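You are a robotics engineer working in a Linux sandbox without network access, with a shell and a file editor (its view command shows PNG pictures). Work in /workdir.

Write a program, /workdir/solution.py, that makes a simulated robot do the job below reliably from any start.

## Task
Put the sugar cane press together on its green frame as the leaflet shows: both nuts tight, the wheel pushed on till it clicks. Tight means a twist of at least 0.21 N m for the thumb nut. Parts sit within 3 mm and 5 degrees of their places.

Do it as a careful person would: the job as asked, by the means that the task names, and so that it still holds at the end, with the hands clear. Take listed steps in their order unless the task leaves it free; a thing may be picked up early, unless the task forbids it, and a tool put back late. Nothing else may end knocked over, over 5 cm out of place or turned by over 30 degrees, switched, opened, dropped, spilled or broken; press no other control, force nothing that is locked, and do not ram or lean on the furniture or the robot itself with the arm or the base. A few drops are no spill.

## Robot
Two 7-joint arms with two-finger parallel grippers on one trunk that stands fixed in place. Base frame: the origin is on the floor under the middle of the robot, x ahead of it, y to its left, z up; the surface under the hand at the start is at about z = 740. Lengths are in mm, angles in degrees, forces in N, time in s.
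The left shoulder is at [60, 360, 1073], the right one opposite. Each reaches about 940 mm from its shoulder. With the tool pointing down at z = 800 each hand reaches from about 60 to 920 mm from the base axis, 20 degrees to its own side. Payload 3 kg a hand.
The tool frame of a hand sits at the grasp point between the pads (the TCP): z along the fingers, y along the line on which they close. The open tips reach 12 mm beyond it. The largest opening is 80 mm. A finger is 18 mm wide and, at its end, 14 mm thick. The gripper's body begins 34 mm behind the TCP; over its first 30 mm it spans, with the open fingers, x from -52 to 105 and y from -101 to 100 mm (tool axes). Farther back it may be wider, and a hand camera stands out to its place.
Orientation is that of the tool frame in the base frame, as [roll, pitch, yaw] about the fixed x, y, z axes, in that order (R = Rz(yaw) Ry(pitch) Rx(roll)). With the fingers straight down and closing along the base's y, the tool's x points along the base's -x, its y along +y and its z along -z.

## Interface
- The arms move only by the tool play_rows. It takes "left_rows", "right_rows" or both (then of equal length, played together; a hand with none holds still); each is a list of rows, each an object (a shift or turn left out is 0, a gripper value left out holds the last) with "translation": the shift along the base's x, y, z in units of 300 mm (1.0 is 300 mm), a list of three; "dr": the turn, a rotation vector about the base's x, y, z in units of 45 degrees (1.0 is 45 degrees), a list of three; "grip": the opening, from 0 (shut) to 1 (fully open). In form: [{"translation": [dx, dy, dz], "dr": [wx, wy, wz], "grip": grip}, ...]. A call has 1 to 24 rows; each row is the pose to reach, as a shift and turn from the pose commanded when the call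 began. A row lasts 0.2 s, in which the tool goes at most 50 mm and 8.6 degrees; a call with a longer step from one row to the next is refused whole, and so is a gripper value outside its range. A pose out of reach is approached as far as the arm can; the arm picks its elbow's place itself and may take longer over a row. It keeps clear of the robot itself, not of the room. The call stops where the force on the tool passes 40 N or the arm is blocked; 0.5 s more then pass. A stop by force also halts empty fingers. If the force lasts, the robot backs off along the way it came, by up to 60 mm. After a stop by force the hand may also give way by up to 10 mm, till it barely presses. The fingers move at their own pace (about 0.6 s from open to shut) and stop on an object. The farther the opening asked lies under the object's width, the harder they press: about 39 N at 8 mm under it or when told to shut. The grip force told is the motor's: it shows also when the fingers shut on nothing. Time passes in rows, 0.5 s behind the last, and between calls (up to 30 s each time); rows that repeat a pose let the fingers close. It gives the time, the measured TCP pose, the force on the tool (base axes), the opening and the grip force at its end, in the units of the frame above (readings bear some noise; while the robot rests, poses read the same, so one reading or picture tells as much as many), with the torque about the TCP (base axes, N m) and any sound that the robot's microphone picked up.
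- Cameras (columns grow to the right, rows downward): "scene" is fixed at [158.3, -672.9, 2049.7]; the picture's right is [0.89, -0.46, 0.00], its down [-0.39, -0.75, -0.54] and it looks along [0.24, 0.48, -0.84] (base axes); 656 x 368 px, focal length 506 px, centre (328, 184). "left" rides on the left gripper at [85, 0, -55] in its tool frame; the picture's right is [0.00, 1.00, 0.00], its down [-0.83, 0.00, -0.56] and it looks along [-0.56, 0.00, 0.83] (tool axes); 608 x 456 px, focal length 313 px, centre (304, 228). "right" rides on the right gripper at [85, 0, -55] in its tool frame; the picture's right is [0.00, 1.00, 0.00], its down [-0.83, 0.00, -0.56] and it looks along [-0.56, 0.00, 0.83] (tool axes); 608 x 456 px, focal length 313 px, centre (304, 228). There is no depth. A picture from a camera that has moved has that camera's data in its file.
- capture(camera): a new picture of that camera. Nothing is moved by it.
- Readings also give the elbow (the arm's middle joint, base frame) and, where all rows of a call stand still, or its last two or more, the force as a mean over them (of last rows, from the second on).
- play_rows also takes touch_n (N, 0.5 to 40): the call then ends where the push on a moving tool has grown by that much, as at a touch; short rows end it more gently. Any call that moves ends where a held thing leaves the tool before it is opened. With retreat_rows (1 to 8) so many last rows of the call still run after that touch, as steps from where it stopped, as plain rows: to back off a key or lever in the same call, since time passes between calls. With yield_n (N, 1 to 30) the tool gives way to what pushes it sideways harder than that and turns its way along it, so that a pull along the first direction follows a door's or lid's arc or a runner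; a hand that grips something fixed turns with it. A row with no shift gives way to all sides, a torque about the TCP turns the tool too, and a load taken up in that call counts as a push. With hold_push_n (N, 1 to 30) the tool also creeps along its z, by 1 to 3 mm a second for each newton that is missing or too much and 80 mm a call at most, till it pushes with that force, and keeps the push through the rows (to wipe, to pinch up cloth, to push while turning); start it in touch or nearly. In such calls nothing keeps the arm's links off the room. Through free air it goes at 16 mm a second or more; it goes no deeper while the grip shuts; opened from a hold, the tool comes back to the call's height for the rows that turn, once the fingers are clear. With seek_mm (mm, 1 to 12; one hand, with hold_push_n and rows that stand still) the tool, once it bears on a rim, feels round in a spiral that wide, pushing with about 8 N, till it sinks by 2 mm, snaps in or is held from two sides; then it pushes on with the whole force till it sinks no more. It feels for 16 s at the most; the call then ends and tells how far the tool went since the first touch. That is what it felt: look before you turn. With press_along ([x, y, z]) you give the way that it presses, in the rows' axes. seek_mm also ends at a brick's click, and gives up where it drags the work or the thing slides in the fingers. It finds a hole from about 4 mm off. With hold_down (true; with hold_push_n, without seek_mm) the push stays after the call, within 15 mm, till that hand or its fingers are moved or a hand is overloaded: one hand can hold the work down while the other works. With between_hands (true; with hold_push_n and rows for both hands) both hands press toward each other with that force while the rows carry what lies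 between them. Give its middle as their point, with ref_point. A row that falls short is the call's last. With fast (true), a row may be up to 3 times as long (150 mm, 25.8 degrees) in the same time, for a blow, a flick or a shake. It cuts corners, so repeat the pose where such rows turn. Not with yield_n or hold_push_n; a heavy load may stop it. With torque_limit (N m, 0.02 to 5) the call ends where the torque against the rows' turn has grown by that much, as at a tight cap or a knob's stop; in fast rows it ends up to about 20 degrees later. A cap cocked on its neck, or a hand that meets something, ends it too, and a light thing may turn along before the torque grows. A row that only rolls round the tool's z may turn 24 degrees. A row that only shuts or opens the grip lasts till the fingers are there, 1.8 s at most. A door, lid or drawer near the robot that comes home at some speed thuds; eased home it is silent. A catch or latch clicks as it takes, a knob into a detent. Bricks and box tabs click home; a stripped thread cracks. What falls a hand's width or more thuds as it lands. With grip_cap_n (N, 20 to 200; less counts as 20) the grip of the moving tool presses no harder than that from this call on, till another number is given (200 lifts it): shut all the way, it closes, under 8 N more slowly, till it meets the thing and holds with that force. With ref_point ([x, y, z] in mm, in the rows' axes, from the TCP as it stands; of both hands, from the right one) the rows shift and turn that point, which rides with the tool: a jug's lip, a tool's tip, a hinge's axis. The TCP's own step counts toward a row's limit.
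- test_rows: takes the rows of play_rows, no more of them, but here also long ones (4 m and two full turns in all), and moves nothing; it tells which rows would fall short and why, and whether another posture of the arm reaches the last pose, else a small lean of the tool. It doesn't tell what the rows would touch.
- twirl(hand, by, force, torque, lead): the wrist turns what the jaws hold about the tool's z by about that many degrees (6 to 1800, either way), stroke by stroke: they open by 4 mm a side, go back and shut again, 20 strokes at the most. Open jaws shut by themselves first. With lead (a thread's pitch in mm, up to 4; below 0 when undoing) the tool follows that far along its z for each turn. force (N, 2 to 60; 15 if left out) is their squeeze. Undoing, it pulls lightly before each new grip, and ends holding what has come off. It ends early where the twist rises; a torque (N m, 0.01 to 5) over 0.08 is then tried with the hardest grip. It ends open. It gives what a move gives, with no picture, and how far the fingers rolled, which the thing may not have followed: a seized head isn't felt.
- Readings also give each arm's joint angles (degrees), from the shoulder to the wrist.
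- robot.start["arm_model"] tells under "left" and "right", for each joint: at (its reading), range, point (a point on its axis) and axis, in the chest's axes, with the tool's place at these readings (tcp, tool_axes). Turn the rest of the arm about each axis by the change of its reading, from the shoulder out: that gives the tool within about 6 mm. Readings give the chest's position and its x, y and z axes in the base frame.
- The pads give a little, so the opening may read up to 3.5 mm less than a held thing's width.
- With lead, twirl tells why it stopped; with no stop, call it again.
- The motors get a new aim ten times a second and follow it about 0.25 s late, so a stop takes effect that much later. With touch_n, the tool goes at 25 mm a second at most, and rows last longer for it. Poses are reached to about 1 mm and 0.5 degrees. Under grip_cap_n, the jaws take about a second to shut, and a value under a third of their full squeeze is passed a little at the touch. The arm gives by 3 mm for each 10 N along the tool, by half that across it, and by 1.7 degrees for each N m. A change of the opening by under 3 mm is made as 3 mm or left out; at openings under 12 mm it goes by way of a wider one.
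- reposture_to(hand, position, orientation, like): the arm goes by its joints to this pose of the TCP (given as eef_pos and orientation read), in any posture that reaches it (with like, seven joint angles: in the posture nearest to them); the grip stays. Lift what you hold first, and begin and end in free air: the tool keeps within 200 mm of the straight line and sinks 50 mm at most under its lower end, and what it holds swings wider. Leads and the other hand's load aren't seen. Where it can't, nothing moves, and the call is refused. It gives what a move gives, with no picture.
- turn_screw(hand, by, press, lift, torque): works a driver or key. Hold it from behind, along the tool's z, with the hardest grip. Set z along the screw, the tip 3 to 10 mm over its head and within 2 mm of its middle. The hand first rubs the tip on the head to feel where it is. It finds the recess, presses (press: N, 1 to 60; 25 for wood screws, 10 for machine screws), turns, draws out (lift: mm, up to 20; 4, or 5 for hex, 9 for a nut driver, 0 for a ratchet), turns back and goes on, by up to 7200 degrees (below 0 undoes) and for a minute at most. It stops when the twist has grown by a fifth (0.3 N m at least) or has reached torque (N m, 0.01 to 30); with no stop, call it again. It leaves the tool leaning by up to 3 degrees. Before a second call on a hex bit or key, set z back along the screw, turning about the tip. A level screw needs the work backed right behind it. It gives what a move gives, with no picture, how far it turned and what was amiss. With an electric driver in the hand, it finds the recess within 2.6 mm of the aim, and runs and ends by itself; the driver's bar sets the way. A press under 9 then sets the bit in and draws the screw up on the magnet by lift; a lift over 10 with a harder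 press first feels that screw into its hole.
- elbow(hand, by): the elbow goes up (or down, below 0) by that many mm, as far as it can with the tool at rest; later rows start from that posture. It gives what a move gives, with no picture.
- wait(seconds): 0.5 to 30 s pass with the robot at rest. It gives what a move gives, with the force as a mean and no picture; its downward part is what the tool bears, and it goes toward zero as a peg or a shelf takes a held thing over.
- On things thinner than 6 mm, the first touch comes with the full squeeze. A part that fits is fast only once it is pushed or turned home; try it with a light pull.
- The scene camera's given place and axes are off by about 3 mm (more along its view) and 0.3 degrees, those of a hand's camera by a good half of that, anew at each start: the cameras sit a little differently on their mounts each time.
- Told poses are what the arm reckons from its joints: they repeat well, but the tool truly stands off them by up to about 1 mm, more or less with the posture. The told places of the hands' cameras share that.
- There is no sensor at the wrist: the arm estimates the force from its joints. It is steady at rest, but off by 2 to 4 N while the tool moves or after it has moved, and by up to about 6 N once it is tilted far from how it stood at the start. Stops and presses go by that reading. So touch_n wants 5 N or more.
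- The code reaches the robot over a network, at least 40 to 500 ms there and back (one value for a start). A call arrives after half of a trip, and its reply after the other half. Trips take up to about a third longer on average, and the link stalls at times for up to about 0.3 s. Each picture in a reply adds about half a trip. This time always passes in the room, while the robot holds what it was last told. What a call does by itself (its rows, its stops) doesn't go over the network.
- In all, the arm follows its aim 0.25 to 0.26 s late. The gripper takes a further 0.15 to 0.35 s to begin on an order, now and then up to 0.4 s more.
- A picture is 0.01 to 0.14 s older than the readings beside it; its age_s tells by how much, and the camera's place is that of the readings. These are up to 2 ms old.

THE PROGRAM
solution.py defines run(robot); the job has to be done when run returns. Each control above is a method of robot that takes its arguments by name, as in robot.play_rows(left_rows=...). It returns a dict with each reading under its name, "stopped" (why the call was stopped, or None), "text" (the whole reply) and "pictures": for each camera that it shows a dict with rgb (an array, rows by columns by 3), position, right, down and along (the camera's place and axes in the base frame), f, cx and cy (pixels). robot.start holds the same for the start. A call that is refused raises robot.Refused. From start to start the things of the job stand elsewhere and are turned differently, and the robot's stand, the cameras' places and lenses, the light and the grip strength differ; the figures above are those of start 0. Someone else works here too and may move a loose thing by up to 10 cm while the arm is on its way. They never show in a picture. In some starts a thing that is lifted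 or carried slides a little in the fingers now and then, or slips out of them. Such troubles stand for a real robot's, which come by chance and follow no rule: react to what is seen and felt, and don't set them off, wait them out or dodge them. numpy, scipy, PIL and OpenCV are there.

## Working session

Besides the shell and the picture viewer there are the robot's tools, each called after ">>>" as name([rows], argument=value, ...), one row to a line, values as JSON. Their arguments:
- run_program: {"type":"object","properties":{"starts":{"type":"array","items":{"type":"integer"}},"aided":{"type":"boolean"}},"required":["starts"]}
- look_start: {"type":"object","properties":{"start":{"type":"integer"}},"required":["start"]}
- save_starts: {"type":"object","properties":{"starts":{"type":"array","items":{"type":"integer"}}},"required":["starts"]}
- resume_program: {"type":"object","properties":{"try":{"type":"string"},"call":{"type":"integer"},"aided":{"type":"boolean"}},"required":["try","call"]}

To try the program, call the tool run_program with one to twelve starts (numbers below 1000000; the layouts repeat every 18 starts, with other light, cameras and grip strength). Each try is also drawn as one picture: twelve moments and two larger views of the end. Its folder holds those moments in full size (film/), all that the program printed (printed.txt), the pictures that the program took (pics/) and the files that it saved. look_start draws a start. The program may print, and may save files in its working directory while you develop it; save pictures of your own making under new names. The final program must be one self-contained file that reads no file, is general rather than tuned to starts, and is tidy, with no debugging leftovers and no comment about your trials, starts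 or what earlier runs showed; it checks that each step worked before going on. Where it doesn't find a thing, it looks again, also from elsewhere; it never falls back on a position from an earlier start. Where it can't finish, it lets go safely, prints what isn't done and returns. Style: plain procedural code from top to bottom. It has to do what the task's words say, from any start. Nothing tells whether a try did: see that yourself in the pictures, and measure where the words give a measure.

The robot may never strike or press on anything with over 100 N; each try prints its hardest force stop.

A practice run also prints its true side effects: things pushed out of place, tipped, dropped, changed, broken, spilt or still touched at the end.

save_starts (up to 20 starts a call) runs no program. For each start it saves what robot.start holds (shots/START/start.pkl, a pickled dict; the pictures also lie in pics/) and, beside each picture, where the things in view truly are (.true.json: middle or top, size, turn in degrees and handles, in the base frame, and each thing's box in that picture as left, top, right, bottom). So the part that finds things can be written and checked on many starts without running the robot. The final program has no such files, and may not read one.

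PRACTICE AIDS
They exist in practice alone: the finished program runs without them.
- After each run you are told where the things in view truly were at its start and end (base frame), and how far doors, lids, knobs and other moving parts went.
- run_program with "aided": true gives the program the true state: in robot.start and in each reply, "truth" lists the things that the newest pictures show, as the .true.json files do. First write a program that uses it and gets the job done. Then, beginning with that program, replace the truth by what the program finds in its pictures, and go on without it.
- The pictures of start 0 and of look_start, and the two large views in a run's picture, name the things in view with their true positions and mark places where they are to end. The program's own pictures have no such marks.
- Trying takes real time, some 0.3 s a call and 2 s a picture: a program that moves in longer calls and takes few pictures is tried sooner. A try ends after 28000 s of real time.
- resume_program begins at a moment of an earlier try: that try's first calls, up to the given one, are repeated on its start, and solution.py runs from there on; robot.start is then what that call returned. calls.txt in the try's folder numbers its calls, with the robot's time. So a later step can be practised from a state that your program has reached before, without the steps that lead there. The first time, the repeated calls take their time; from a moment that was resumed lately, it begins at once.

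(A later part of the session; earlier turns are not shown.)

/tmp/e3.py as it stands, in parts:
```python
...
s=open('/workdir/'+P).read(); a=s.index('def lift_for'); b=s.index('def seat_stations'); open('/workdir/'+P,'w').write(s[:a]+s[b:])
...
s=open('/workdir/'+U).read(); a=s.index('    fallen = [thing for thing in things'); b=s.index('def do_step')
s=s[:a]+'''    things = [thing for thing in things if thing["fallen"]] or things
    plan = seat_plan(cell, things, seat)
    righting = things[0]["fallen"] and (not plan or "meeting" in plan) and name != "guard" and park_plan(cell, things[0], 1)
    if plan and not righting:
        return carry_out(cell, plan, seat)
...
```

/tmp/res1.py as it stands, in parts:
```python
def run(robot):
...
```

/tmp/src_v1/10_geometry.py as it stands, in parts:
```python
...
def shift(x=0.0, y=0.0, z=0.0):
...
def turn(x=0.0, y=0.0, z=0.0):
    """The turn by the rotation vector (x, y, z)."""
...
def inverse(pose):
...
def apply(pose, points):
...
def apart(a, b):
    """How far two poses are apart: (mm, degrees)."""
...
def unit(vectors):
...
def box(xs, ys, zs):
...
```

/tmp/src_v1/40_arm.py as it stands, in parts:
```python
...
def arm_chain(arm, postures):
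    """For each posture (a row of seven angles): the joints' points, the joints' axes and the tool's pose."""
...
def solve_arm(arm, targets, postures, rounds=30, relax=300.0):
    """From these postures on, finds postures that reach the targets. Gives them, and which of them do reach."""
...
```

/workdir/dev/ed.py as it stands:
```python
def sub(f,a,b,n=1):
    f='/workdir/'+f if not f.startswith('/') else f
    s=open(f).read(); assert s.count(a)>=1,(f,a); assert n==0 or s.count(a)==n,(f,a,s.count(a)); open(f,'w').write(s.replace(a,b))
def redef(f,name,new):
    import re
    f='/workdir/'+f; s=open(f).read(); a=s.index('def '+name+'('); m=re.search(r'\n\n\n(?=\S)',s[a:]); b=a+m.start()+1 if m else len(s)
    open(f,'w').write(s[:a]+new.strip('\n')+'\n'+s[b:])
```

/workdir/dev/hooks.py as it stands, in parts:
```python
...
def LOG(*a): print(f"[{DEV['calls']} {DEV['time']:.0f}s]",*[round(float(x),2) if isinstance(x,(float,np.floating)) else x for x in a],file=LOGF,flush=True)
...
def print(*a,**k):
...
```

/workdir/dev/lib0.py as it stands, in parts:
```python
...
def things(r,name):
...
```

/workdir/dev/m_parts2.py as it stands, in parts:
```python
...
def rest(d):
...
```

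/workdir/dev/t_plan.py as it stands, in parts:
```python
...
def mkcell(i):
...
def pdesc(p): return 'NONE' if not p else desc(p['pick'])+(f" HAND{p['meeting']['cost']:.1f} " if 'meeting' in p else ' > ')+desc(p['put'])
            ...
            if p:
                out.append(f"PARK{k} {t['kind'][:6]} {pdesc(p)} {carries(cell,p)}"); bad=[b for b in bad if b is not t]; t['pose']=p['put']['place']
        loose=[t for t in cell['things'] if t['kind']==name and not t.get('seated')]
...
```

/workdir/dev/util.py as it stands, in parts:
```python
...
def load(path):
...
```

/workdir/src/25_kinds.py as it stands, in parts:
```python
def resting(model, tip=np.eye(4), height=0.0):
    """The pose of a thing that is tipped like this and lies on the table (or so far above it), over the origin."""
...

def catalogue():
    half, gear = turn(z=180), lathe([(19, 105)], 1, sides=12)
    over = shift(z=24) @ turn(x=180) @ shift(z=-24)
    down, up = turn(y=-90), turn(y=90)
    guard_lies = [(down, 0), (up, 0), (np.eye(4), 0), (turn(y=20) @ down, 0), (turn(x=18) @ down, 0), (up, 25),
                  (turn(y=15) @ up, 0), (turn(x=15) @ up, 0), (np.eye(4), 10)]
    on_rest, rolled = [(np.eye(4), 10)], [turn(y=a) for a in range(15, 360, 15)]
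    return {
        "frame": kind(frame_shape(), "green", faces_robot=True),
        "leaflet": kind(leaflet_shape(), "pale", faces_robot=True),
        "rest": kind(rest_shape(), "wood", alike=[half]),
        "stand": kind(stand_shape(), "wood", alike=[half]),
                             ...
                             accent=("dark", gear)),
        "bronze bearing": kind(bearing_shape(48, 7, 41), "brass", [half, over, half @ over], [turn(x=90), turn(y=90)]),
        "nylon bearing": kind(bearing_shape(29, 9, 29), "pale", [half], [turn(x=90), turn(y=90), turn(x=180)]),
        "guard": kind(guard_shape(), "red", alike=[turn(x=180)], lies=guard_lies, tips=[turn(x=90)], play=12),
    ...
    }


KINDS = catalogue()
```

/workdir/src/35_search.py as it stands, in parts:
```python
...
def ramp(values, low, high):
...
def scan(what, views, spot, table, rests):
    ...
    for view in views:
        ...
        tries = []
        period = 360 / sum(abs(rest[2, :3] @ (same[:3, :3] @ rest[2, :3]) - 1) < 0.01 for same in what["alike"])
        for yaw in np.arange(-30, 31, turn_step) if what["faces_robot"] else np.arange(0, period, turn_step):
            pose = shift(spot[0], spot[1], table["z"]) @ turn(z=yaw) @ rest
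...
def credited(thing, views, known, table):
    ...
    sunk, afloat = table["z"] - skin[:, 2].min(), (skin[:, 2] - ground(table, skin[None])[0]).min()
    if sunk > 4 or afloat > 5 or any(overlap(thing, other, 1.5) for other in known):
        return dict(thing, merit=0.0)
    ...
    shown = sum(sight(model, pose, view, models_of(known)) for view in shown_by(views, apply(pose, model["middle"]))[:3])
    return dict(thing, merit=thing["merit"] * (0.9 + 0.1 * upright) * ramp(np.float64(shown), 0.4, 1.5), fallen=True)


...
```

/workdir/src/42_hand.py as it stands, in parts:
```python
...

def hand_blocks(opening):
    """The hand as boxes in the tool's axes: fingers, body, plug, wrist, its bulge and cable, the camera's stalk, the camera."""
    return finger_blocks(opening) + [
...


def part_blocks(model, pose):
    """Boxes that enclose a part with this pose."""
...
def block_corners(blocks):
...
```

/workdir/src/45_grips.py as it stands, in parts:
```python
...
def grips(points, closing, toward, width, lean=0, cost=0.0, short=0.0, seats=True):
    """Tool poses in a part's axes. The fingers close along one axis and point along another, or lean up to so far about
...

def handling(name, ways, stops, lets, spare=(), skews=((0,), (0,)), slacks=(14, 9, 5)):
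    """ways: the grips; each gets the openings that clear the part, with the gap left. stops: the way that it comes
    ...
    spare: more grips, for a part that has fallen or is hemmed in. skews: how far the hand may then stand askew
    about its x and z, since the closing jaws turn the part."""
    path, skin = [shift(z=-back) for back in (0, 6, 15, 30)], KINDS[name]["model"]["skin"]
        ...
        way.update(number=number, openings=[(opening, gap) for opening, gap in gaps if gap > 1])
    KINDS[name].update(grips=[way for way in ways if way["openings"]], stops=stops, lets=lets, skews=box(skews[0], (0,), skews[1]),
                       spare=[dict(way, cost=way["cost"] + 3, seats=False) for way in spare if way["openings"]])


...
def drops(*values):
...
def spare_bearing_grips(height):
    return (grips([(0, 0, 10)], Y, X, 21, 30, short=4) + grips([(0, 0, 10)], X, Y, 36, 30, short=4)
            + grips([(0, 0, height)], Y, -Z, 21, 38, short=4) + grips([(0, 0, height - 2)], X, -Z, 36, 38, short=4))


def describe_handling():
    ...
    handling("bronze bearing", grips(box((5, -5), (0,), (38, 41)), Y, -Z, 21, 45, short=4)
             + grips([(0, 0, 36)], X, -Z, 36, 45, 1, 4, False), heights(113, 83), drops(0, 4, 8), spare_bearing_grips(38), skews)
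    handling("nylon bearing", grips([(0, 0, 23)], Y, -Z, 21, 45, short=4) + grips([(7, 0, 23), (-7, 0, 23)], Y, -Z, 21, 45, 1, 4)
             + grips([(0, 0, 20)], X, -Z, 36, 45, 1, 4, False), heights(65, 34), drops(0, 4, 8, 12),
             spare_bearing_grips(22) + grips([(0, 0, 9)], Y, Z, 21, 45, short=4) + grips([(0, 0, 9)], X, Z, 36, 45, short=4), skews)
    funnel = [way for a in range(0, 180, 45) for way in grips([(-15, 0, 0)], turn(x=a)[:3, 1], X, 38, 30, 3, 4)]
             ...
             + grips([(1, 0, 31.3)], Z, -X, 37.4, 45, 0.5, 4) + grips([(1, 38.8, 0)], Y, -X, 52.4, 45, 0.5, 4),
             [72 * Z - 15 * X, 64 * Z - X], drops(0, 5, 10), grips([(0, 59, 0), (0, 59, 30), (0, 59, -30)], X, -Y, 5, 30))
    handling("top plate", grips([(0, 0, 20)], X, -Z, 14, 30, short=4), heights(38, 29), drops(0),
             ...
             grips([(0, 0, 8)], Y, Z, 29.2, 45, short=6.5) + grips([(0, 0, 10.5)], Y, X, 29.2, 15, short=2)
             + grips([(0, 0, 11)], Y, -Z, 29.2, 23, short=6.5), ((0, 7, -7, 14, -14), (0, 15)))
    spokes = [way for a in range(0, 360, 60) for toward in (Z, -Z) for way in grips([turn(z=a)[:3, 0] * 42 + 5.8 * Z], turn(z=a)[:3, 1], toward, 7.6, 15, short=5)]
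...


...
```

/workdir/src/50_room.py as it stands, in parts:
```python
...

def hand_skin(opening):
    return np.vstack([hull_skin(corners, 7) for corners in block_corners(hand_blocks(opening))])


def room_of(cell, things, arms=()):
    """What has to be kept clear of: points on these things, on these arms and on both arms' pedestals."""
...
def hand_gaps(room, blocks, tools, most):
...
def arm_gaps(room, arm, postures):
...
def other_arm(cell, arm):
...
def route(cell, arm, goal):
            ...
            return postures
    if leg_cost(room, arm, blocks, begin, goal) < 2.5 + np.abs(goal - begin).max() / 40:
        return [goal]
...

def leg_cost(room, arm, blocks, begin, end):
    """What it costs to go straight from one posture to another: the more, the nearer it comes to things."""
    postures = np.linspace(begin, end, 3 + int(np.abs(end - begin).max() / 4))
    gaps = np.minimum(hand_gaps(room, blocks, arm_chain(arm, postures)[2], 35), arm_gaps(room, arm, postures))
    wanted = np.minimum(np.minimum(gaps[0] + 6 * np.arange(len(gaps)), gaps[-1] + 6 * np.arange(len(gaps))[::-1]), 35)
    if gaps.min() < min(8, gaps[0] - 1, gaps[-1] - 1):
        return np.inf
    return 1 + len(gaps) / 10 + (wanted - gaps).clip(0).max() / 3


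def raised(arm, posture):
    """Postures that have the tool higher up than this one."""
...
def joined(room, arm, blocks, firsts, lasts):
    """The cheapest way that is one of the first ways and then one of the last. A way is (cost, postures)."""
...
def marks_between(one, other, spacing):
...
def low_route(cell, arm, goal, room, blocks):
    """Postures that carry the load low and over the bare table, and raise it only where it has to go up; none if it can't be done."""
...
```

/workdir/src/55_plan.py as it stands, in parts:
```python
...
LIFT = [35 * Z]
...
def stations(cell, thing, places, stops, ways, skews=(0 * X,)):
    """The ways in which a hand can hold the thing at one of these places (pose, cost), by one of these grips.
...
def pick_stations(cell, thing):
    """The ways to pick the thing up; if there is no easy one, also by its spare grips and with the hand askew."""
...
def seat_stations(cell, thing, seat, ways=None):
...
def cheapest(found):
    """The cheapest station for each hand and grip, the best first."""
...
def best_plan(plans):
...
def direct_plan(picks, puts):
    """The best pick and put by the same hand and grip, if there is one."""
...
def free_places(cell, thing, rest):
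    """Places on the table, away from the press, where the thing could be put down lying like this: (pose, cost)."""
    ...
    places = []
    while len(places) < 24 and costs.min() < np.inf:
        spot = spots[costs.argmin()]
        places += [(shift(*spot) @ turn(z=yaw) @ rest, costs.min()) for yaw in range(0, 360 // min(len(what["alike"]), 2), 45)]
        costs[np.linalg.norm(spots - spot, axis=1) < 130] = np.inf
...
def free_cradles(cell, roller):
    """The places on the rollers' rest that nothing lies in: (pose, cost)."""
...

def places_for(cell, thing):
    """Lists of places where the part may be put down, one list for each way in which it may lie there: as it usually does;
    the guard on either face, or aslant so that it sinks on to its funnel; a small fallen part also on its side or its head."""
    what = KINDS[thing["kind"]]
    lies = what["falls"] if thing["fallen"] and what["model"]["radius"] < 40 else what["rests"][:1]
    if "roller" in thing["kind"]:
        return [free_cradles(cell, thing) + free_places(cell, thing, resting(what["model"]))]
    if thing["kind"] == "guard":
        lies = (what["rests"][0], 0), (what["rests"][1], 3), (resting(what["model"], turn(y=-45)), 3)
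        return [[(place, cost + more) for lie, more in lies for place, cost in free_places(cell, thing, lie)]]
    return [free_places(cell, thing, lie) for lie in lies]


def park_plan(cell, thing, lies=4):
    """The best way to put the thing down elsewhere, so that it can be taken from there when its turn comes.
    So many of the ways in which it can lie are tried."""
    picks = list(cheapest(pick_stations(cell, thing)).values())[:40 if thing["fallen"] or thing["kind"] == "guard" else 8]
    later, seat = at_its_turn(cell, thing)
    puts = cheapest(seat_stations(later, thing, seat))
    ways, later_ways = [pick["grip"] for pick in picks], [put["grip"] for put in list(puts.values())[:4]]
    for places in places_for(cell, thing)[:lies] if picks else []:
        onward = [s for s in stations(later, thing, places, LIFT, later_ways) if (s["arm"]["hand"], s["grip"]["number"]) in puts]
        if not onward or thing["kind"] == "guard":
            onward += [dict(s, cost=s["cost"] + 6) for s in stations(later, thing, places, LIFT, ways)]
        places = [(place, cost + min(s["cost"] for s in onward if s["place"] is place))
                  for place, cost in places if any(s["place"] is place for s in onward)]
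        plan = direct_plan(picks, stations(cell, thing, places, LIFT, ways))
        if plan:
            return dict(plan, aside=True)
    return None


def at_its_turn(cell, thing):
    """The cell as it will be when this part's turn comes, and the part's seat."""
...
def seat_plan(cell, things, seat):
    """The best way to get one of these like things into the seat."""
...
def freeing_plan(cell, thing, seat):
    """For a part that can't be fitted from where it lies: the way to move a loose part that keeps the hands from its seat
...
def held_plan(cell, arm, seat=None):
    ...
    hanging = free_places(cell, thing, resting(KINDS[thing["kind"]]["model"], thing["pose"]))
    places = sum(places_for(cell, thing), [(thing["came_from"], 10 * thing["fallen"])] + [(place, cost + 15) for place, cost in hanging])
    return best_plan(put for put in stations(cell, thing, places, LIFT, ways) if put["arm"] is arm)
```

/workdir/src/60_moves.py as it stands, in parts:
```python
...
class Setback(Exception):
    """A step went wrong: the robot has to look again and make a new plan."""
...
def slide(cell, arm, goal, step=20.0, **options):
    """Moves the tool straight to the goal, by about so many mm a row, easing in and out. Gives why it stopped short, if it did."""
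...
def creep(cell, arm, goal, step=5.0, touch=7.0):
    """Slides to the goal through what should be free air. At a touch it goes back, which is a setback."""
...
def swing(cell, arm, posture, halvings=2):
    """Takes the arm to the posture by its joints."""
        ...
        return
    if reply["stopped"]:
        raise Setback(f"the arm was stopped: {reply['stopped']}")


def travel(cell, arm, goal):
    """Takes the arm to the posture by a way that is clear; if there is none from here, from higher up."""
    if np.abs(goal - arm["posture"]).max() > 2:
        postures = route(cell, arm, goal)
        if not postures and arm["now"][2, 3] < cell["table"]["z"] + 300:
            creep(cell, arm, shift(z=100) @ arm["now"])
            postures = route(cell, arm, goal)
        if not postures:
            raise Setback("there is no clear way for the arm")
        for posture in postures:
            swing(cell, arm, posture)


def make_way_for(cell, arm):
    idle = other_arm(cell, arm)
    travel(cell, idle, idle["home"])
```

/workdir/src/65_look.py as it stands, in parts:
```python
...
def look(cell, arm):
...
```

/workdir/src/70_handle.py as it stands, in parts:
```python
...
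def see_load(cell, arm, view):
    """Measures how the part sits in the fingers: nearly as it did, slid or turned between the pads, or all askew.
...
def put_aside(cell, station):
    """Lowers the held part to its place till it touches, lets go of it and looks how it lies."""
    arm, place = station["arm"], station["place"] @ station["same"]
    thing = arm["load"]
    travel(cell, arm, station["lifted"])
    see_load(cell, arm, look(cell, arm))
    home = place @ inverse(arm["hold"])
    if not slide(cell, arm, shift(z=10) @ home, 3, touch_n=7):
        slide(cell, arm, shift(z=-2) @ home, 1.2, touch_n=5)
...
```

View /tmp/a.png

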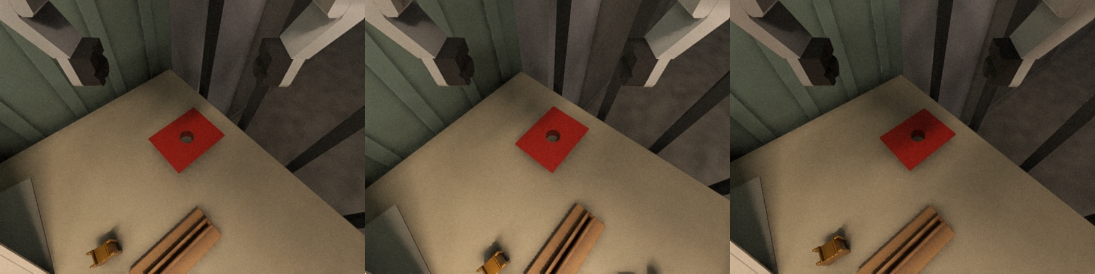

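```bash
cd /workdir && cp -r src /tmp/src_v6 && python - <<'E'
exec(open('dev/ed.py').read())
# ---- routes
redef('src/50_room.py','route','''def room_for(cell, arm):
    """What this arm has to keep clear of, and the blocks of its hand and load."""
    room = room_of(cell, [thing for thing in cell["things"] if thing is not arm["load"]], [other_arm(cell, arm)])
    return room, hand_blocks(arm["opening"]) + (part_blocks(KINDS[arm["load"]["kind"]]["model"], arm["hold"]) if arm["load"] else [])


def way_out(cell, arm, posture):
    """The nearest posture with room about the hand that a straight move leads to from this one: this one, if it has room or none does."""
    (room, blocks), tool, wanted = room_for(cell, arm), arm_chain(arm, posture[None])[2][0], 8 if arm["load"] else 20
    gap = hand_gaps(room, blocks, [tool], wanted)[0]
    ways = np.vstack([-tool[:3, 2], unit(box((0, 1, -1), (0, 1, -1), (2, 0.5)))])
    for way in [] if gap >= wanted else np.vstack([length * ways for length in (20, 40, 70, 110)]):
        tools = np.array([shift(*mark) for mark in marks_between(0 * way, way, 4)]) @ tool
        if hand_gaps(room, blocks, tools[-1:], wanted)[0] >= wanted and hand_gaps(room, blocks, tools, 5).min() > min(gap - 0.3, 4):
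            postures, reached = solve_arm(arm, tools[-1:], posture[None], 12, 0)
            if reached[0] and arm_gaps(room, arm, postures)[0] > 3:
                return postures[0]
    return posture


def route(cell, arm, goal):
    """Postures by which the arm gets to this one without coming near anything; none if there is no such way."""
    (room, blocks), begin = room_for(cell, arm), arm["posture"]
    postures = arm["load"] and low_route(cell, arm, goal, room, blocks)
    if postures or leg_cost(room, arm, blocks, begin, goal) < 2.5 + np.abs(goal - begin).max() / 40:
        return postures or [goal]
    firsts = [(leg_cost(room, arm, blocks, begin, posture), [begin, posture]) for posture in roomy(room, arm, blocks, raised(arm, begin))]
    lasts = [(leg_cost(room, arm, blocks, posture, goal), [posture, goal]) for posture in roomy(room, arm, blocks, raised(arm, goal))]
    firsts, lasts = [(0, [begin]), *firsts], [(0, [goal]), *lasts]
    way = joined(room, arm, blocks, firsts, lasts)[1]
    scatter = np.random.default_rng(0).normal(size=(80, 7)) * np.linspace(10, 35, 80)[:, None]
    detours = np.vstack([arm["home"], ((begin + goal) / 2 + scatter).clip(arm["low"] + 8, arm["high"] - 8)])
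    for detour in [] if way else roomy(room, arm, blocks, detours):
        way = way or joined(room, arm, blocks, [joined(room, arm, blocks, firsts, [(0, [detour])])], lasts)[1]
    return way[1:]


def gaps_at(room, arm, blocks, postures):
    return np.minimum(hand_gaps(room, blocks, arm_chain(arm, postures)[2], 35), arm_gaps(room, arm, postures))


def roomy(room, arm, blocks, postures):
    """Those of the postures that are well clear of things."""
    return postures[gaps_at(room, arm, blocks, postures) > 15] if len(postures) else []
''')
redef('src/50_room.py','leg_cost','''def leg_cost(room, arm, blocks, begin, end):
    """What it costs to go straight from one posture to another: the more, the nearer it comes to things."""
    gaps = gaps_at(room, arm, blocks, np.linspace(begin, end, 3 + int(np.abs(end - begin).max() / 2)))
    steps = np.arange(len(gaps))
    least, wanted = (np.minimum(gaps[0] + rate * steps, gaps[-1] + rate * steps[::-1]) for rate in (0.5, 3))
    if (gaps < (least - 1).clip(max=10)).any():
        return np.inf
    return 1 + len(gaps) / 20 + (wanted.clip(max=35) - gaps).clip(0).max() / 3
''')
redef('src/60_moves.py','travel','''def travel(cell, arm, goal):
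    """Takes the arm to the posture by a way that is clear; if there is none from here, from higher up.
    Where there is little room at either end, the hand creeps out and in."""
    if np.abs(goal - arm["posture"]).max() < 2:
        return
    first, last = way_out(cell, arm, arm["posture"]), way_out(cell, arm, goal)
    if first is not arm["posture"]:
        LOG("way out", arm_chain(arm, first[None])[2][0, :3, 3] - arm["now"][:3, 3])  #dbg
        creep(cell, arm, arm_chain(arm, first[None])[2][0])
    postures = route(cell, arm, last)
    if not postures and arm["now"][2, 3] < cell["table"]["z"] + 300:
        creep(cell, arm, shift(z=100) @ arm["now"])
        postures = route(cell, arm, last)
    if not postures:
        raise Setback("there is no clear way for the arm")
    for posture in postures:
        swing(cell, arm, posture)
    if last is not goal:
        LOG("way in", arm_chain(arm, goal[None])[2][0, :3, 3] - arm["now"][:3, 3])  #dbg
        creep(cell, arm, arm_chain(arm, goal[None])[2][0])
''')
sub('src/60_moves.py','''    if reply["stopped"]:
        raise Setback(f"the arm was stopped: {reply['stopped']}")''','''    if reply["stopped"]:
        slide(cell, arm, shift(z=60) @ arm["now"], 5, touch_n=7)
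        raise Setback(f"the arm was stopped: {reply['stopped']}")''')
# ---- rummage
sub('src/35_search.py','''    if sunk > 4 or afloat > 5 or''','''    if sunk > 8 or afloat > 6 or''')
sub('src/35_search.py','''    return dict(thing, merit=thing["merit"] * (0.9 + 0.1 * upright) * ramp(np.float64(shown), 0.4, 1.5), fallen=True)''',
'''    belief = (0.9 + 0.1 * upright) * (1 - max(sunk - 3, 0) / 25) * ramp(np.float64(shown), 0.4, 1.5)
    return dict(thing, pose=shift(z=max(sunk - 1, 0)) @ pose, merit=thing["merit"] * belief, fallen=True)''')
sub('src/35_search.py','''        period = 360 / sum(abs(rest[2, :3] @ (same[:3, :3] @ rest[2, :3]) - 1) < 0.01 for same in what["alike"])
        for yaw in np.arange(-30, 31, turn_step) if what["faces_robot"] else np.arange(0, period, turn_step):''',
'''        for yaw in np.arange(-30, 31, turn_step) if what["faces_robot"] else headings(what, rest, turn_step):''')
sub('src/25_kinds.py','''def catalogue():''','''def headings(what, rest, step):
    """The headings, so many degrees apart, that tell a thing lying like this from itself."""
    return np.arange(0, 360 / sum(rest[2, :3] @ same[:3, :3] @ rest[2, :3] > 0.99 for same in what["alike"]), step)


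def catalogue():''')
sub('src/25_kinds.py','[half, over, half @ over], [turn(x=90), turn(y=90)]','[half, over, half @ over], [turn(y=90), turn(x=90)]')
sub('src/25_kinds.py','[half], [turn(x=90), turn(y=90), turn(x=180)]','[half], [turn(y=90), turn(x=90), turn(x=180)]')
# ---- slants
sub('src/45_grips.py','slacks=(14, 9, 5)):','slacks=(14, 9, 5), slants=()):')
sub('src/45_grips.py','''about its x and z, since the closing jaws turn the part."""''','''about its x and z, since the closing jaws turn the part. slants: the turns from which it sinks back when it is let go of on an edge."""''')
sub('src/45_grips.py','''skews=box(skews[0], (0,), skews[1]),
''','''skews=box(skews[0], (0,), skews[1]),
                       slants=[0 * X, *slants],
''')
sub('src/45_grips.py','drops(0, 4, 8), spare_bearing_grips(38), skews)','drops(0, 4, 8), spare_bearing_grips(38), skews,\n             slants=(10 * X, -10 * X, 18 * Y, -18 * Y))')
sub('src/45_grips.py','grips([(0, 0, 9)], X, Z, 36, 45, short=4), skews)','grips([(0, 0, 9)], X, Z, 36, 45, short=4), skews,\n             slants=(18 * X, -18 * X, 18 * Y, -18 * Y))')
sub('src/45_grips.py','X, -Y, 5, 30))','X, -Y, 5, 30), slants=[45 * Y])')
sub('src/45_grips.py','((0, 7, -7, 14, -14), (0, 15)))','((0, 7, -7, 14, -14), (0, 15)), slants=(22 * Y, -22 * Y))')
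sub('src/55_plan.py','for yaw in range(0, 360 // min(len(what["alike"]), 2), 45)]','for yaw in headings(what, rest, 45)]')
sub('src/55_plan.py','''    while len(places) < 24 and costs.min() < np.inf:
''','''    while len(places) < 5 * len(headings(what, rest, 45)) and costs.min() < np.inf:
''')
redef('src/55_plan.py','places_for','''def places_for(cell, thing):
    """Lists of places where the part may be put down, one list for each way in which it may lie there: as it usually does;
    the guard on either face; a small fallen part also on its side or its head."""
    what = KINDS[thing["kind"]]
    if "roller" in thing["kind"]:
        return [free_cradles(cell, thing) + free_places(cell, thing, resting(what["model"]))]
    if thing["kind"] == "guard":
        return [[(place, cost + more) for lie, more in zip(what["rests"], (0, 3)) for place, cost in free_places(cell, thing, lie)]]
    lies = what["falls"] if thing["fallen"] and what["model"]["radius"] < 40 else what["rests"][:1]
    return [free_places(cell, thing, lie) for lie in lies]


def tipped_up(model, place, slant):
    """The pose of a thing that is tipped up from this place by this turn about its own axes, its lowest corner staying down."""
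    before, after = apply(place, model["corners"]), apply(place @ turn(*slant), model["corners"])
    foot = after[:, 2].argmin()
    return shift(*np.r_[before[foot, :2], before[:, 2].min()] - after[foot]) @ place @ turn(*slant)


def put_stations(cell, thing, places, ways):
    """The ways to put the thing down by one of these grips, level or aslant, so that it comes to rest at one of these places."""
    what, found = KINDS[thing["kind"]], []
    for slant in what["slants"][:None if thing["fallen"] or thing["kind"] == "guard" else 1]:
        lets = [(tipped_up(what["model"], place, slant), cost + 3 * slant.any()) for place, cost in places]
        rests = {id(let): place for (let, _), (place, _) in zip(lets, places)}
        found += [dict(station, rest=rests[id(station["place"])]) for station in stations(cell, thing, lets, LIFT, ways)]
    return found
''')
redef('src/55_plan.py','park_plan','''def park_plan(cell, thing, lies=4):
    """The best way to put the thing down elsewhere, so that it can be taken from there when its turn comes: by a grip that
    fits it, by another of its usual grips, or by any. So many of the ways in which it can lie are tried."""
    picks = list(cheapest(pick_stations(cell, thing)).values())[:60 if thing["fallen"] or thing["kind"] == "guard" else 8]
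    later, seat = at_its_turn(cell, thing)
    puts = cheapest(seat_stations(later, thing, seat))
    ways, later_ways = [pick["grip"] for pick in picks], [put["grip"] for put in list(puts.values())[:4]]
    for places in places_for(cell, thing)[:lies] if picks else []:
        onward = [s for s in stations(later, thing, places, LIFT, later_ways) if (s["arm"]["hand"], s["grip"]["number"]) in puts]
        for other_ways in (KINDS[thing["kind"]]["grips"] * thing["fallen"], ways):
            if not onward or thing["kind"] == "guard":
                onward += [dict(s, cost=s["cost"] + 6) for s in stations(later, thing, places, LIFT, other_ways)]
        places = [(place, cost + min(s["cost"] for s in onward if s["place"] is place))
                  for place, cost in places if any(s["place"] is place for s in onward)]
        plan = direct_plan(picks, put_stations(cell, thing, places, ways))
        if plan:
            return dict(plan, aside=True)
    return None
''')
sub('src/55_plan.py','''    places = sum(places_for(cell, thing), [(thing["came_from"], 10 * thing["fallen"])] + [(place, cost + 15) for place, cost in hanging])
    return best_plan(put for put in stations(cell, thing, places, LIFT, ways) if put["arm"] is arm)''',
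'''    places = sum(places_for(cell, thing), [(thing["came_from"], 10 * thing["fallen"])] + [(place, cost + 15) for place, cost in hanging])
    return best_plan(put for put in put_stations(cell, thing, places, ways) if put["arm"] is arm)''')
sub('src/70_handle.py','''    arm, place = station["arm"], station["place"] @ station["same"]
    thing = arm["load"]
    travel(cell, arm, station["lifted"])
    see_load(cell, arm, look(cell, arm))
    home = place @ inverse(arm["hold"])
''','''    arm, place = station["arm"], station["rest"] @ station["same"]
    thing = arm["load"]
    travel(cell, arm, station["lifted"])
    see_load(cell, arm, look(cell, arm))
    home = station["place"] @ station["same"] @ inverse(arm["hold"])
''')
E
sed -i "s/t\['pose'\]=p\['put'\]\['place'\]/t['pose']=p['put']['rest']/" dev/t_plan.py; cat dev/t_mc.py; grep -n "def turn\b" -A6 src/10_geometry.py; grep -n "def nut_shape" -A6 src/20_models.py
```

```text
exec(open('/workdir/dev/t_plan.py').read().split("if __name__")[0])
rng=np.random.default_rng(int(sys.argv[1])); names=sys.argv[3:]
cells={}
for k in range(int(sys.argv[2])):
    i=int(rng.integers(18)); cell=cells.setdefault(i,None) or mkcell(i); cells[i]=cell
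    name=names[k%len(names)]; t=[t for t in cell['things'] if t['kind']==name][int(rng.integers(PARTS.count(name)))]; old=t['pose']; F=cell['frame']['pose']
    later,seat=at_its_turn(cell,t); m=KINDS[name]['model']
    flat=cKDTree(room_of(cell,[o for o in later['things'] if o is not t])['points'][:,:2])
    for _ in range(100):
        a=rng.uniform(0,2*np.pi); t['pose']=shift(*rng.uniform(50,100)*np.array([np.cos(a),np.sin(a),0]))@old
        sk=apply(t['pose'],m['skin'])
        if flat.query(sk[:,:2])[0].min()>8 and sk[:,0].min()>cell['table']['low'][0] and np.abs(sk[:,1]-F[1,3]).max()<600: break
    t0=time.time(); picks=list(cheapest(pick_stations(later,t)).values())
    c=picks[0]['cost'] if picks else 99
    print(i,name,apply(inverse(F),t['pose'][:3,3])[:2].round(),round(heading(t['pose'])),'BAD' if c>7.5 else 'ok',desc(picks[0]) if picks else 'NONE',f'{time.time()-t0:.0f}s',flush=True)
    t['pose']=old
17:def turn(x=0.0, y=0.0, z=0.0):
18-    """The turn by the rotation vector (x, y, z)."""
19-    pose = np.eye(4)
20-    pose[:3, :3] = cv2.Rodrigues(np.radians([x, y, z]).astype(float))[0]
21-    return pose
22-
23-
64:def nut_shape():
65-    return shape([lathe([(14.6, 5), (14.6, 16)], sides=30), lathe([(8.8, 0), (8.8, 5)])], 2, [hole(4.2, 16), hole(4.2, 0, -1)])
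66-
67-
68-def wheel_shape():
69-    pieces = [lathe([(15.1, 0), (15.1, 30), (11.1, 34)]), lathe([(7, 11), (11, 35), (11, 52), (8, 64)], at=(70, 0, 0))]
70-    pieces += [apply(turn(z=60 * k), lathe([(3.8, 13), (3.8, 66)], 0, (0, 0, 5.8), 12)) for k in range(6)]
```

```bash
cd /workdir && sed -i 's/slants=(22 \* Y, -22 \* Y))/slants=(22 * X, -22 * X, 22 * Y, -22 * Y))/' src/45_grips.py && cat > dev/t_fall.py <<'E'
# offline: SEED N names -> plans from fallen lies till seated
exec(open('/workdir/dev/t_plan.py').read().split("if __name__")[0])
rng=np.random.default_rng(int(sys.argv[1])); names=sys.argv[3:]
def lie(t): return t['pose'][2,:3].round().astype(int).tolist()
for k in range(int(sys.argv[2])):
    i=int(rng.integers(18)); cell=mkcell(i); name=names[k%len(names)]; t=[t for t in cell['things'] if t['kind']==name][0]; F=cell['frame']['pose']; what=KINDS[name]
    cell,seat=at_its_turn(cell,t); m=what['model']
    for o in cell['things']: o.setdefault('seated',True); o.setdefault('fallen',False)
    flat=cKDTree(room_of(cell,[o for o in cell['things'] if o is not t])['points'][:,:2]); falls=what['falls'][len(what['rests']):] or what['falls']
    rest=falls[(k//len(names))%len(falls)]
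    for _ in range(200):
        t['pose']=F@shift(*rng.normal(size=2)*(140,200)+(-30,0))@turn(z=rng.uniform(0,360))@rest; sk=apply(t['pose'],m['skin'])
        if flat.query(sk[:,:2])[0].min()>2 and sk[:,0].min()>cell['table']['low'][0] and np.abs(sk[:,1]-F[1,3]).max()<600: break
    t['fallen']=True; out=[f"{i} {name} {apply(inverse(F),t['pose'][:3,3])[:2].round()} {lie(t)}"]; t0=time.time()
    for step in range(5):
        plan=seat_plan(cell,[t],seat)
        righting=t['fallen'] and (not plan or 'meeting' in plan) and name!='guard' and park_plan(cell,t,1)
        if plan and not righting: out.append('SEAT '+pdesc(plan)); break
        plan=righting or freeing_plan(cell,t,seat)
        if not plan: out.append('STUCK'); break
        o=plan['pick']['thing']; o['pose']=place=plan['put']['rest']; o['fallen']=o['fallen'] and bool(place[2,:3]@KINDS[o['kind']]['rests'][0][2,:3]<0.9)
        out.append(f"{'' if o is t else o['kind']} {pdesc(plan)} sl{apart(place,plan['put']['place'])[1]:.0f} {lie(o)}")
    else: out.append('LOOP')
    print(' | '.join(out),f'{time.time()-t0:.0f}s',flush=True)
E
(timeout 560 python dev/t_fall.py 1 12 "nylon bearing" > /tmp/o1.txt 2>&1 &) ; timeout 560 python dev/t_fall.py 2 12 "bronze bearing" nut > /tmp/o2.txt 2>&1; sleep 5; cat /tmp/o1.txt /tmp/o2.txt
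```

```text
8 nylon bearing [71. 71.] [-1, 0, 0] |  l#62 c10.9 t20 > l#62 c14.9 t15 sl0 [-1, 0, 0] | SEAT l#7 c3.2 t45 > l#7 c11.9 t45 59s
9 nylon bearing [110.  96.] [0, 1, 0] | STUCK 62s
4 nylon bearing [-97. 120.] [0, 0, -1] | SEAT l#116 c4.9 t15 HAND6.1 r#18 c5.3 t15 20s
7 nylon bearing [ 113. -528.] [-1, 0, 0] |  r#57 c4.0 t15 > r#57 c14.8 t15 sl0 [-1, 0, 0] | SEAT r#7 c3.3 t45 > r#7 c11.3 t45 48s
15 bronze bearing [129. -72.] [-1, 0, 0] |  r#71 c4.0 t15 > r#71 c10.3 t57 sl18 [0, 0, 1] | SEAT r#52 c1.7 t0 > r#52 c2.8 t0 16s
4 nut [-141.   91.] [0, 0, -1] | SEAT l#19 c4.4 t0 HAND5.2 r#0 c2.5 t0 12s
16 bronze bearing [103.  56.] [0, 1, 0] | STUCK 53s
17 nut [  31. -195.] [0, 1, 0] |  r#34 c3.8 t0 > r#34 c15.1 t0 sl0 [0, 1, 0] |  r#9 c3.9 t45 > r#9 c10.8 t23 sl22 [0, 0, 1] | SEAT r#1 c2.6 t0 > r#1 c2.6 t0 31s
4 bronze bearing [98. 47.] [-1, 0, 0] |  l#79 c11.5 t31 > l#79 c11.1 t42 sl18 [0, 0, 1] | SEAT l#52 c1.7 t0 > l#52 c3.1 t0 21s
8 nut [-54. 174.] [0, 0, -1] | SEAT l#26 c5.0 t0 HAND6.1 r#0 c2.5 t0 14s
3 bronze bearing [-201. -125.] [0, 1, 0] |  r#86 c9.6 t15 > r#86 c9.9 t65 sl10 [0, 0, 1] | SEAT r#52 c1.7 t0 > r#52 c2.8 t0 17s
7 nut [-68. 271.] [0, 1, 0] | SEAT l#16 c10.3 t45 HAND4.2 r#0 c2.5 t0 12s
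9 bronze bearing [117.  22.] [-1, 0, 0] | SEAT l#78 c3.6 t15 HAND4.8 r#52 c2.9 t0 10s
0 nut [-138.  130.] [0, 0, -1] | SEAT l#19 c5.0 t0 HAND6.0 r#0 c2.5 t0 14s
14 bronze bearing [147.  37.] [0, 1, 0] |  l#82 c7.2 t0 > l#82 c19.2 t0 sl0 [0, 1, 0] |  l#87 c5.2 t0 > l#87 c17.6 t0 sl0 [0, 1, 0] |  l#87 c5.2 t0 > l#87 c17.7 t0 sl0 [0, 1, 0] |  l#87 c5.2 t0 > l#87 c17.7 t0 sl0 [0, 1, 0] |  l#87 c5.2 t0 > l#87 c17.7 t0 sl0 [0, 1, 0] | LOOP 101s
10 nut [ -26. -154.] [0, 1, 0] | SEAT r#16 c4.8 t45 HAND4.7 l#1 c2.6 t0 10s
```

```bash
cd /workdir && cat /tmp/o1.txt | tail -8; cat > /tmp/t3.py <<'E'
exec(open('/workdir/dev/dv2.py').read())
for name in ('nylon bearing','bronze bearing','nut'):
    what=KINDS[name]; G=what['grips']+what['spare']; ok={}
    for li,rest in enumerate(what['falls']):
        for sl in what['slants']:
            P=tipped_up(what['model'],rest,sl)
            for g in G:
                C=np.vstack(block_corners(hand_blocks(g['openings'][-1][0])))
                for same in what['alike']:
                    T=P@same@g['pose']; gap=apply(T,C)[:,2].min()
                    if T[2,2]<=.1 and gap>.5: 
                        k=(li,bool(sl.any())); ok.setdefault(k,{}); ok[k][g['number']]=max(ok[k].get(g['number'],(0,0)),(round(gap,1),round(np.degrees(np.arccos(-T[2,2])))))
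    print(name,[r[2,:3].round().tolist() for r in what['falls']])
    for a in range(len(what['falls'])):
        for b in range(len(what['falls'])):
            if a!=b and a:
                for s in (False,True):
                    both=[(n,ok[a,False][n],ok[b,s][n]) for n in ok.get((a,False),{}) if n in ok.get((b,s),{})]
                    both.sort(key=lambda e:-min(e[1][0],e[2][0]))
                    print('  ',a,'->',b,'slant' if s else '     ',len(both),[(n,float(x[0]),x[1],float(y[0]),y[1]) for n,x,y in both[:5]])
E
python /tmp/t3.py
```

```text
8 nylon bearing [71. 71.] [-1, 0, 0] |  l#62 c10.9 t20 > l#62 c14.9 t15 sl0 [-1, 0, 0] | SEAT l#7 c3.2 t45 > l#7 c11.9 t45 59s
9 nylon bearing [110.  96.] [0, 1, 0] | STUCK 62s
4 nylon bearing [-97. 120.] [0, 0, -1] | SEAT l#116 c4.9 t15 HAND6.1 r#18 c5.3 t15 20s
7 nylon bearing [ 113. -528.] [-1, 0, 0] |  r#57 c4.0 t15 > r#57 c14.8 t15 sl0 [-1, 0, 0] | SEAT r#7 c3.3 t45 > r#7 c11.3 t45 48s
nylon bearing [[0.0, 0.0, 1.0], [-1.0, 0.0, 0.0], [0.0, 1.0, 0.0], [0.0, 0.0, -1.0]]
   1 -> 0       4 [(22, 2.5, 60, 11.2, 30), (29, 2.5, 60, 11.2, 30), (76, 4.9, 52, 1.0, 38), (82, 4.9, 52, 1.0, 38)]
   1 -> 0 slant 9 [(21, 12.6, 45, 18.0, 27), (28, 12.6, 45, 18.0, 27), (0, 5.6, 45, 15.9, 27), (7, 5.6, 45, 15.9, 27), (76, 4.9, 52, 15.5, 20)]
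   1 -> 2       0 []
   1 -> 2 slant 0 []
   1 -> 3       0 []
   1 -> 3 slant 4 [(56, 6.2, 30, 11.3, 42), (100, 5.6, 45, 13.0, 27), (107, 5.6, 45, 13.0, 27), (57, 7.6, 15, 4.7, 57)]
   2 -> 0       0 []
   2 -> 0 slant 0 []
   2 -> 1       0 []
   2 -> 1 slant 0 []
   2 -> 3       0 []
   2 -> 3 slant 0 []
   3 -> 0       0 []
   3 -> 0 slant 0 []
   3 -> 1       0 []
   3 -> 1 slant 6 [(101, 8.2, 30, 11.0, 42), (108, 8.2, 30, 11.0, 42), (106, 7.6, 45, 11.7, 27), (113, 7.6, 45, 11.7, 27), (102, 9.6, 15, 4.3, 57)]
   3 -> 2       0 []
   3 -> 2 slant 4 [(120, 7.6, 45, 4.6, 27), (127, 7.6, 45, 4.6, 27), (115, 8.2, 30, 3.8, 42), (122, 8.2, 30, 3.8, 42)]
bronze bearing [[0.0, 0.0, 1.0], [-1.0, 0.0, 0.0], [0.0, 1.0, 0.0]]
   1 -> 0       15 [(21, 10.6, 45, 7.2, 45), (42, 10.6, 45, 7.2, 45), (70, 6.2, 30, 15.5, 60), (90, 4.9, 52, 17.0, 38), (96, 4.9, 52, 17.0, 38)]
   1 -> 0 slant 19 [(7, 10.6, 45, 31.7, 27), (21, 10.6, 45, 34.5, 27), (28, 10.6, 45, 31.7, 27), (42, 10.6, 45, 34.5, 27), (71, 7.6, 15, 22.7, 57)]
   1 -> 2       0 []
   1 -> 2 slant 0 []
   2 -> 0       0 []
   2 -> 0 slant 0 []
   2 -> 1       0 []
   2 -> 1 slant 0 []
nut [[0.0, 0.0, 1.0], [0.0, 0.0, -1.0], [0.0, 1.0, 0.0]]
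   1 -> 0       0 []
   1 -> 0 slant 0 []
   1 -> 2       0 []
   1 -> 2 slant 0 []
   2 -> 0       0 []
   2 -> 0 slant 2 [(2, 3.9, 45, 4.6, 23), (9, 3.9, 45, 4.6, 23)]
   2 -> 1       0 []
   2 -> 1 slant 2 [(16, 3.9, 45, 4.0, 23), (23, 3.9, 45, 4.0, 23)]
```

```bash
cd /workdir && pkill -f t_fall; python - <<'E'
exec(open('dev/ed.py').read())
sub('src/45_grips.py','''grips([(0, 0, height - 2)], X, -Z, 36, 38, short=4))''','''grips([(0, 5, height - 1)], X, -Z, 36, 45, short=4))''')
E
python /tmp/t3.py | grep -E "bearing|2 -> 0"; cat > /tmp/t4.py <<'E'
import cProfile,pstats,sys
sys.argv=['x','1','1','nylon bearing']
cProfile.run(open('/workdir/dev/t_fall.py').read(),'/tmp/prof')
pstats.Stats('/tmp/prof').sort_stats('cumtime').print_stats(22)
E
python /tmp/t4.py | cut -c1-150 | grep -v "^$" | head -34
```

```text
nylon bearing [[0.0, 0.0, 1.0], [-1.0, 0.0, 0.0], [0.0, 1.0, 0.0], [0.0, 0.0, -1.0]]
   2 -> 0       0 []
   2 -> 0 slant 1 [(88, 3.1, 45, 13.2, 27)]
bronze bearing [[0.0, 0.0, 1.0], [-1.0, 0.0, 0.0], [0.0, 1.0, 0.0]]
   2 -> 0       1 [(102, 3.1, 45, 3.2, 45)]
   2 -> 0 slant 1 [(102, 3.1, 45, 23.7, 35)]
   2 -> 0       0 []
   2 -> 0 slant 2 [(2, 3.9, 45, 4.6, 23), (9, 3.9, 45, 4.6, 23)]
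8 nylon bearing [71. 71.] [-1, 0, 0] |  l#62 c10.9 t20 > l#62 c14.9 t15 sl0 [-1, 0, 0] | SEAT l#7 c3.2 t45 > l#7 c11.9 t45 65s
Tue Dec 29 20:08:09 2026    /tmp/prof
         23599371 function calls (23584438 primitive calls) in 69.806 seconds
   Ordered by: cumulative time
   List reduced from 2362 to 22 due to restriction <22>
   ncalls  tottime  percall  cumtime  percall filename:lineno(function)
    403/1    0.012    0.000   69.820   69.820 {built-in method builtins.exec}
       33    0.833    0.025   59.858    1.814 /workdir/src/55_plan.py:10(stations)
        2    0.003    0.002   31.872   15.936 /workdir/src/55_plan.py:191(park_plan)
        1    0.001    0.001   30.165   30.165 /workdir/src/55_plan.py:235(freeing_plan)
        5    0.003    0.001   27.086    5.417 /workdir/src/55_plan.py:66(seat_stations)
    74/66    0.033    0.000   26.701    0.405 /workdir/src/55_plan.py:41(reachable)
        5    0.007    0.001   22.710    4.542 /workdir/src/55_plan.py:57(pick_stations)
        2    0.000    0.000   22.563   11.281 /workdir/src/55_plan.py:219(seat_plan)
    24846    0.250    0.000   22.347    0.001 /workdir/src/50_room.py:31(hand_gaps)
       44    0.012    0.000   21.985    0.500 /workdir/src/50_room.py:50(postures_for)
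    27575   11.899    0.000   19.673    0.001 /workdir/src/42_hand.py:38(block_gaps)
      134    2.919    0.022   17.674    0.132 /workdir/src/40_arm.py:36(solve_arm)
      132    0.005    0.000    9.015    0.068 /workdir/src/50_room.py:59(posture_costs)
      132    8.576    0.065    8.944    0.068 /workdir/src/50_room.py:37(arm_gaps)
     3126    0.996    0.000    8.007    0.003 /workdir/src/10_geometry.py:109(hull_skin)
    23375    0.187    0.000    6.880    0.000 /workdir/src/42_hand.py:20(hand_blocks)
      234    0.016    0.000    6.796    0.029 /workdir/src/50_room.py:8(hand_skin)
     2836    4.668    0.002    6.766    0.002 /workdir/src/40_arm.py:16(arm_chain)
    52655    1.247    0.000    5.841    0.000 /workdir/src/42_hand.py:34(block_corners)
   233750    1.227    0.000    5.725    0.000 /workdir/src/42_hand.py:10(block)
        1    0.000    0.000    5.502    5.502 /workdir/src/55_plan.py:238(<lambda>)
        1    0.000    0.000    5.501    5.501 /workdir/src/55_plan.py:239(<lambda>)
```

```bash
cd /workdir && python - <<'E'
exec(open('dev/ed.py').read())
sub('src/55_plan.py','''    fits it, by another of its usual grips, or by any.''','''    fits it, by one from its top that lets it be stood up, or by any.''')
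sub('src/55_plan.py','''    for places in places_for(cell, thing)[:lies] if picks else []:
''','''    from_top = [way for way in KINDS[thing["kind"]]["grips"] + KINDS[thing["kind"]]["spare"] if thing["fallen"] and way["pose"][2, 2] < -0.6]
    for places in places_for(cell, thing)[:lies] if picks else []:
''')
sub('src/55_plan.py','''(KINDS[thing["kind"]]["grips"] * thing["fallen"], ways)''','''(from_top, ways)''')
sub('src/42_hand.py','''def hand_blocks(opening):
''','''@functools.lru_cache(200)
def hand_blocks(opening):
''')
sub('src/50_room.py','''def hand_skin(opening):''','''@functools.lru_cache(200)
def hand_skin(opening):''')
E
head -16 src/10_geometry.py; grep -n "hand_blocks(" src/*.py | grep -E "\+=|\.append"; grep -n "blocks +=" src/*.py
```

```text
import itertools

import cv2
import numpy as np
from scipy.spatial import ConvexHull, cKDTree
from scipy.spatial.transform import Rotation


# ---------------------------------------------------------------- poses (4 x 4 matrices, mm and degrees)

def shift(x=0.0, y=0.0, z=0.0):
    pose = np.eye(4)
    pose[:3, 3] = x, y, z
    return pose


src/65_look.py:26:    costs += np.where(hand_gaps(room, hand_blocks(80), tools, 30) < 25, np.inf, np.arange(len(tools)) / 2)
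```

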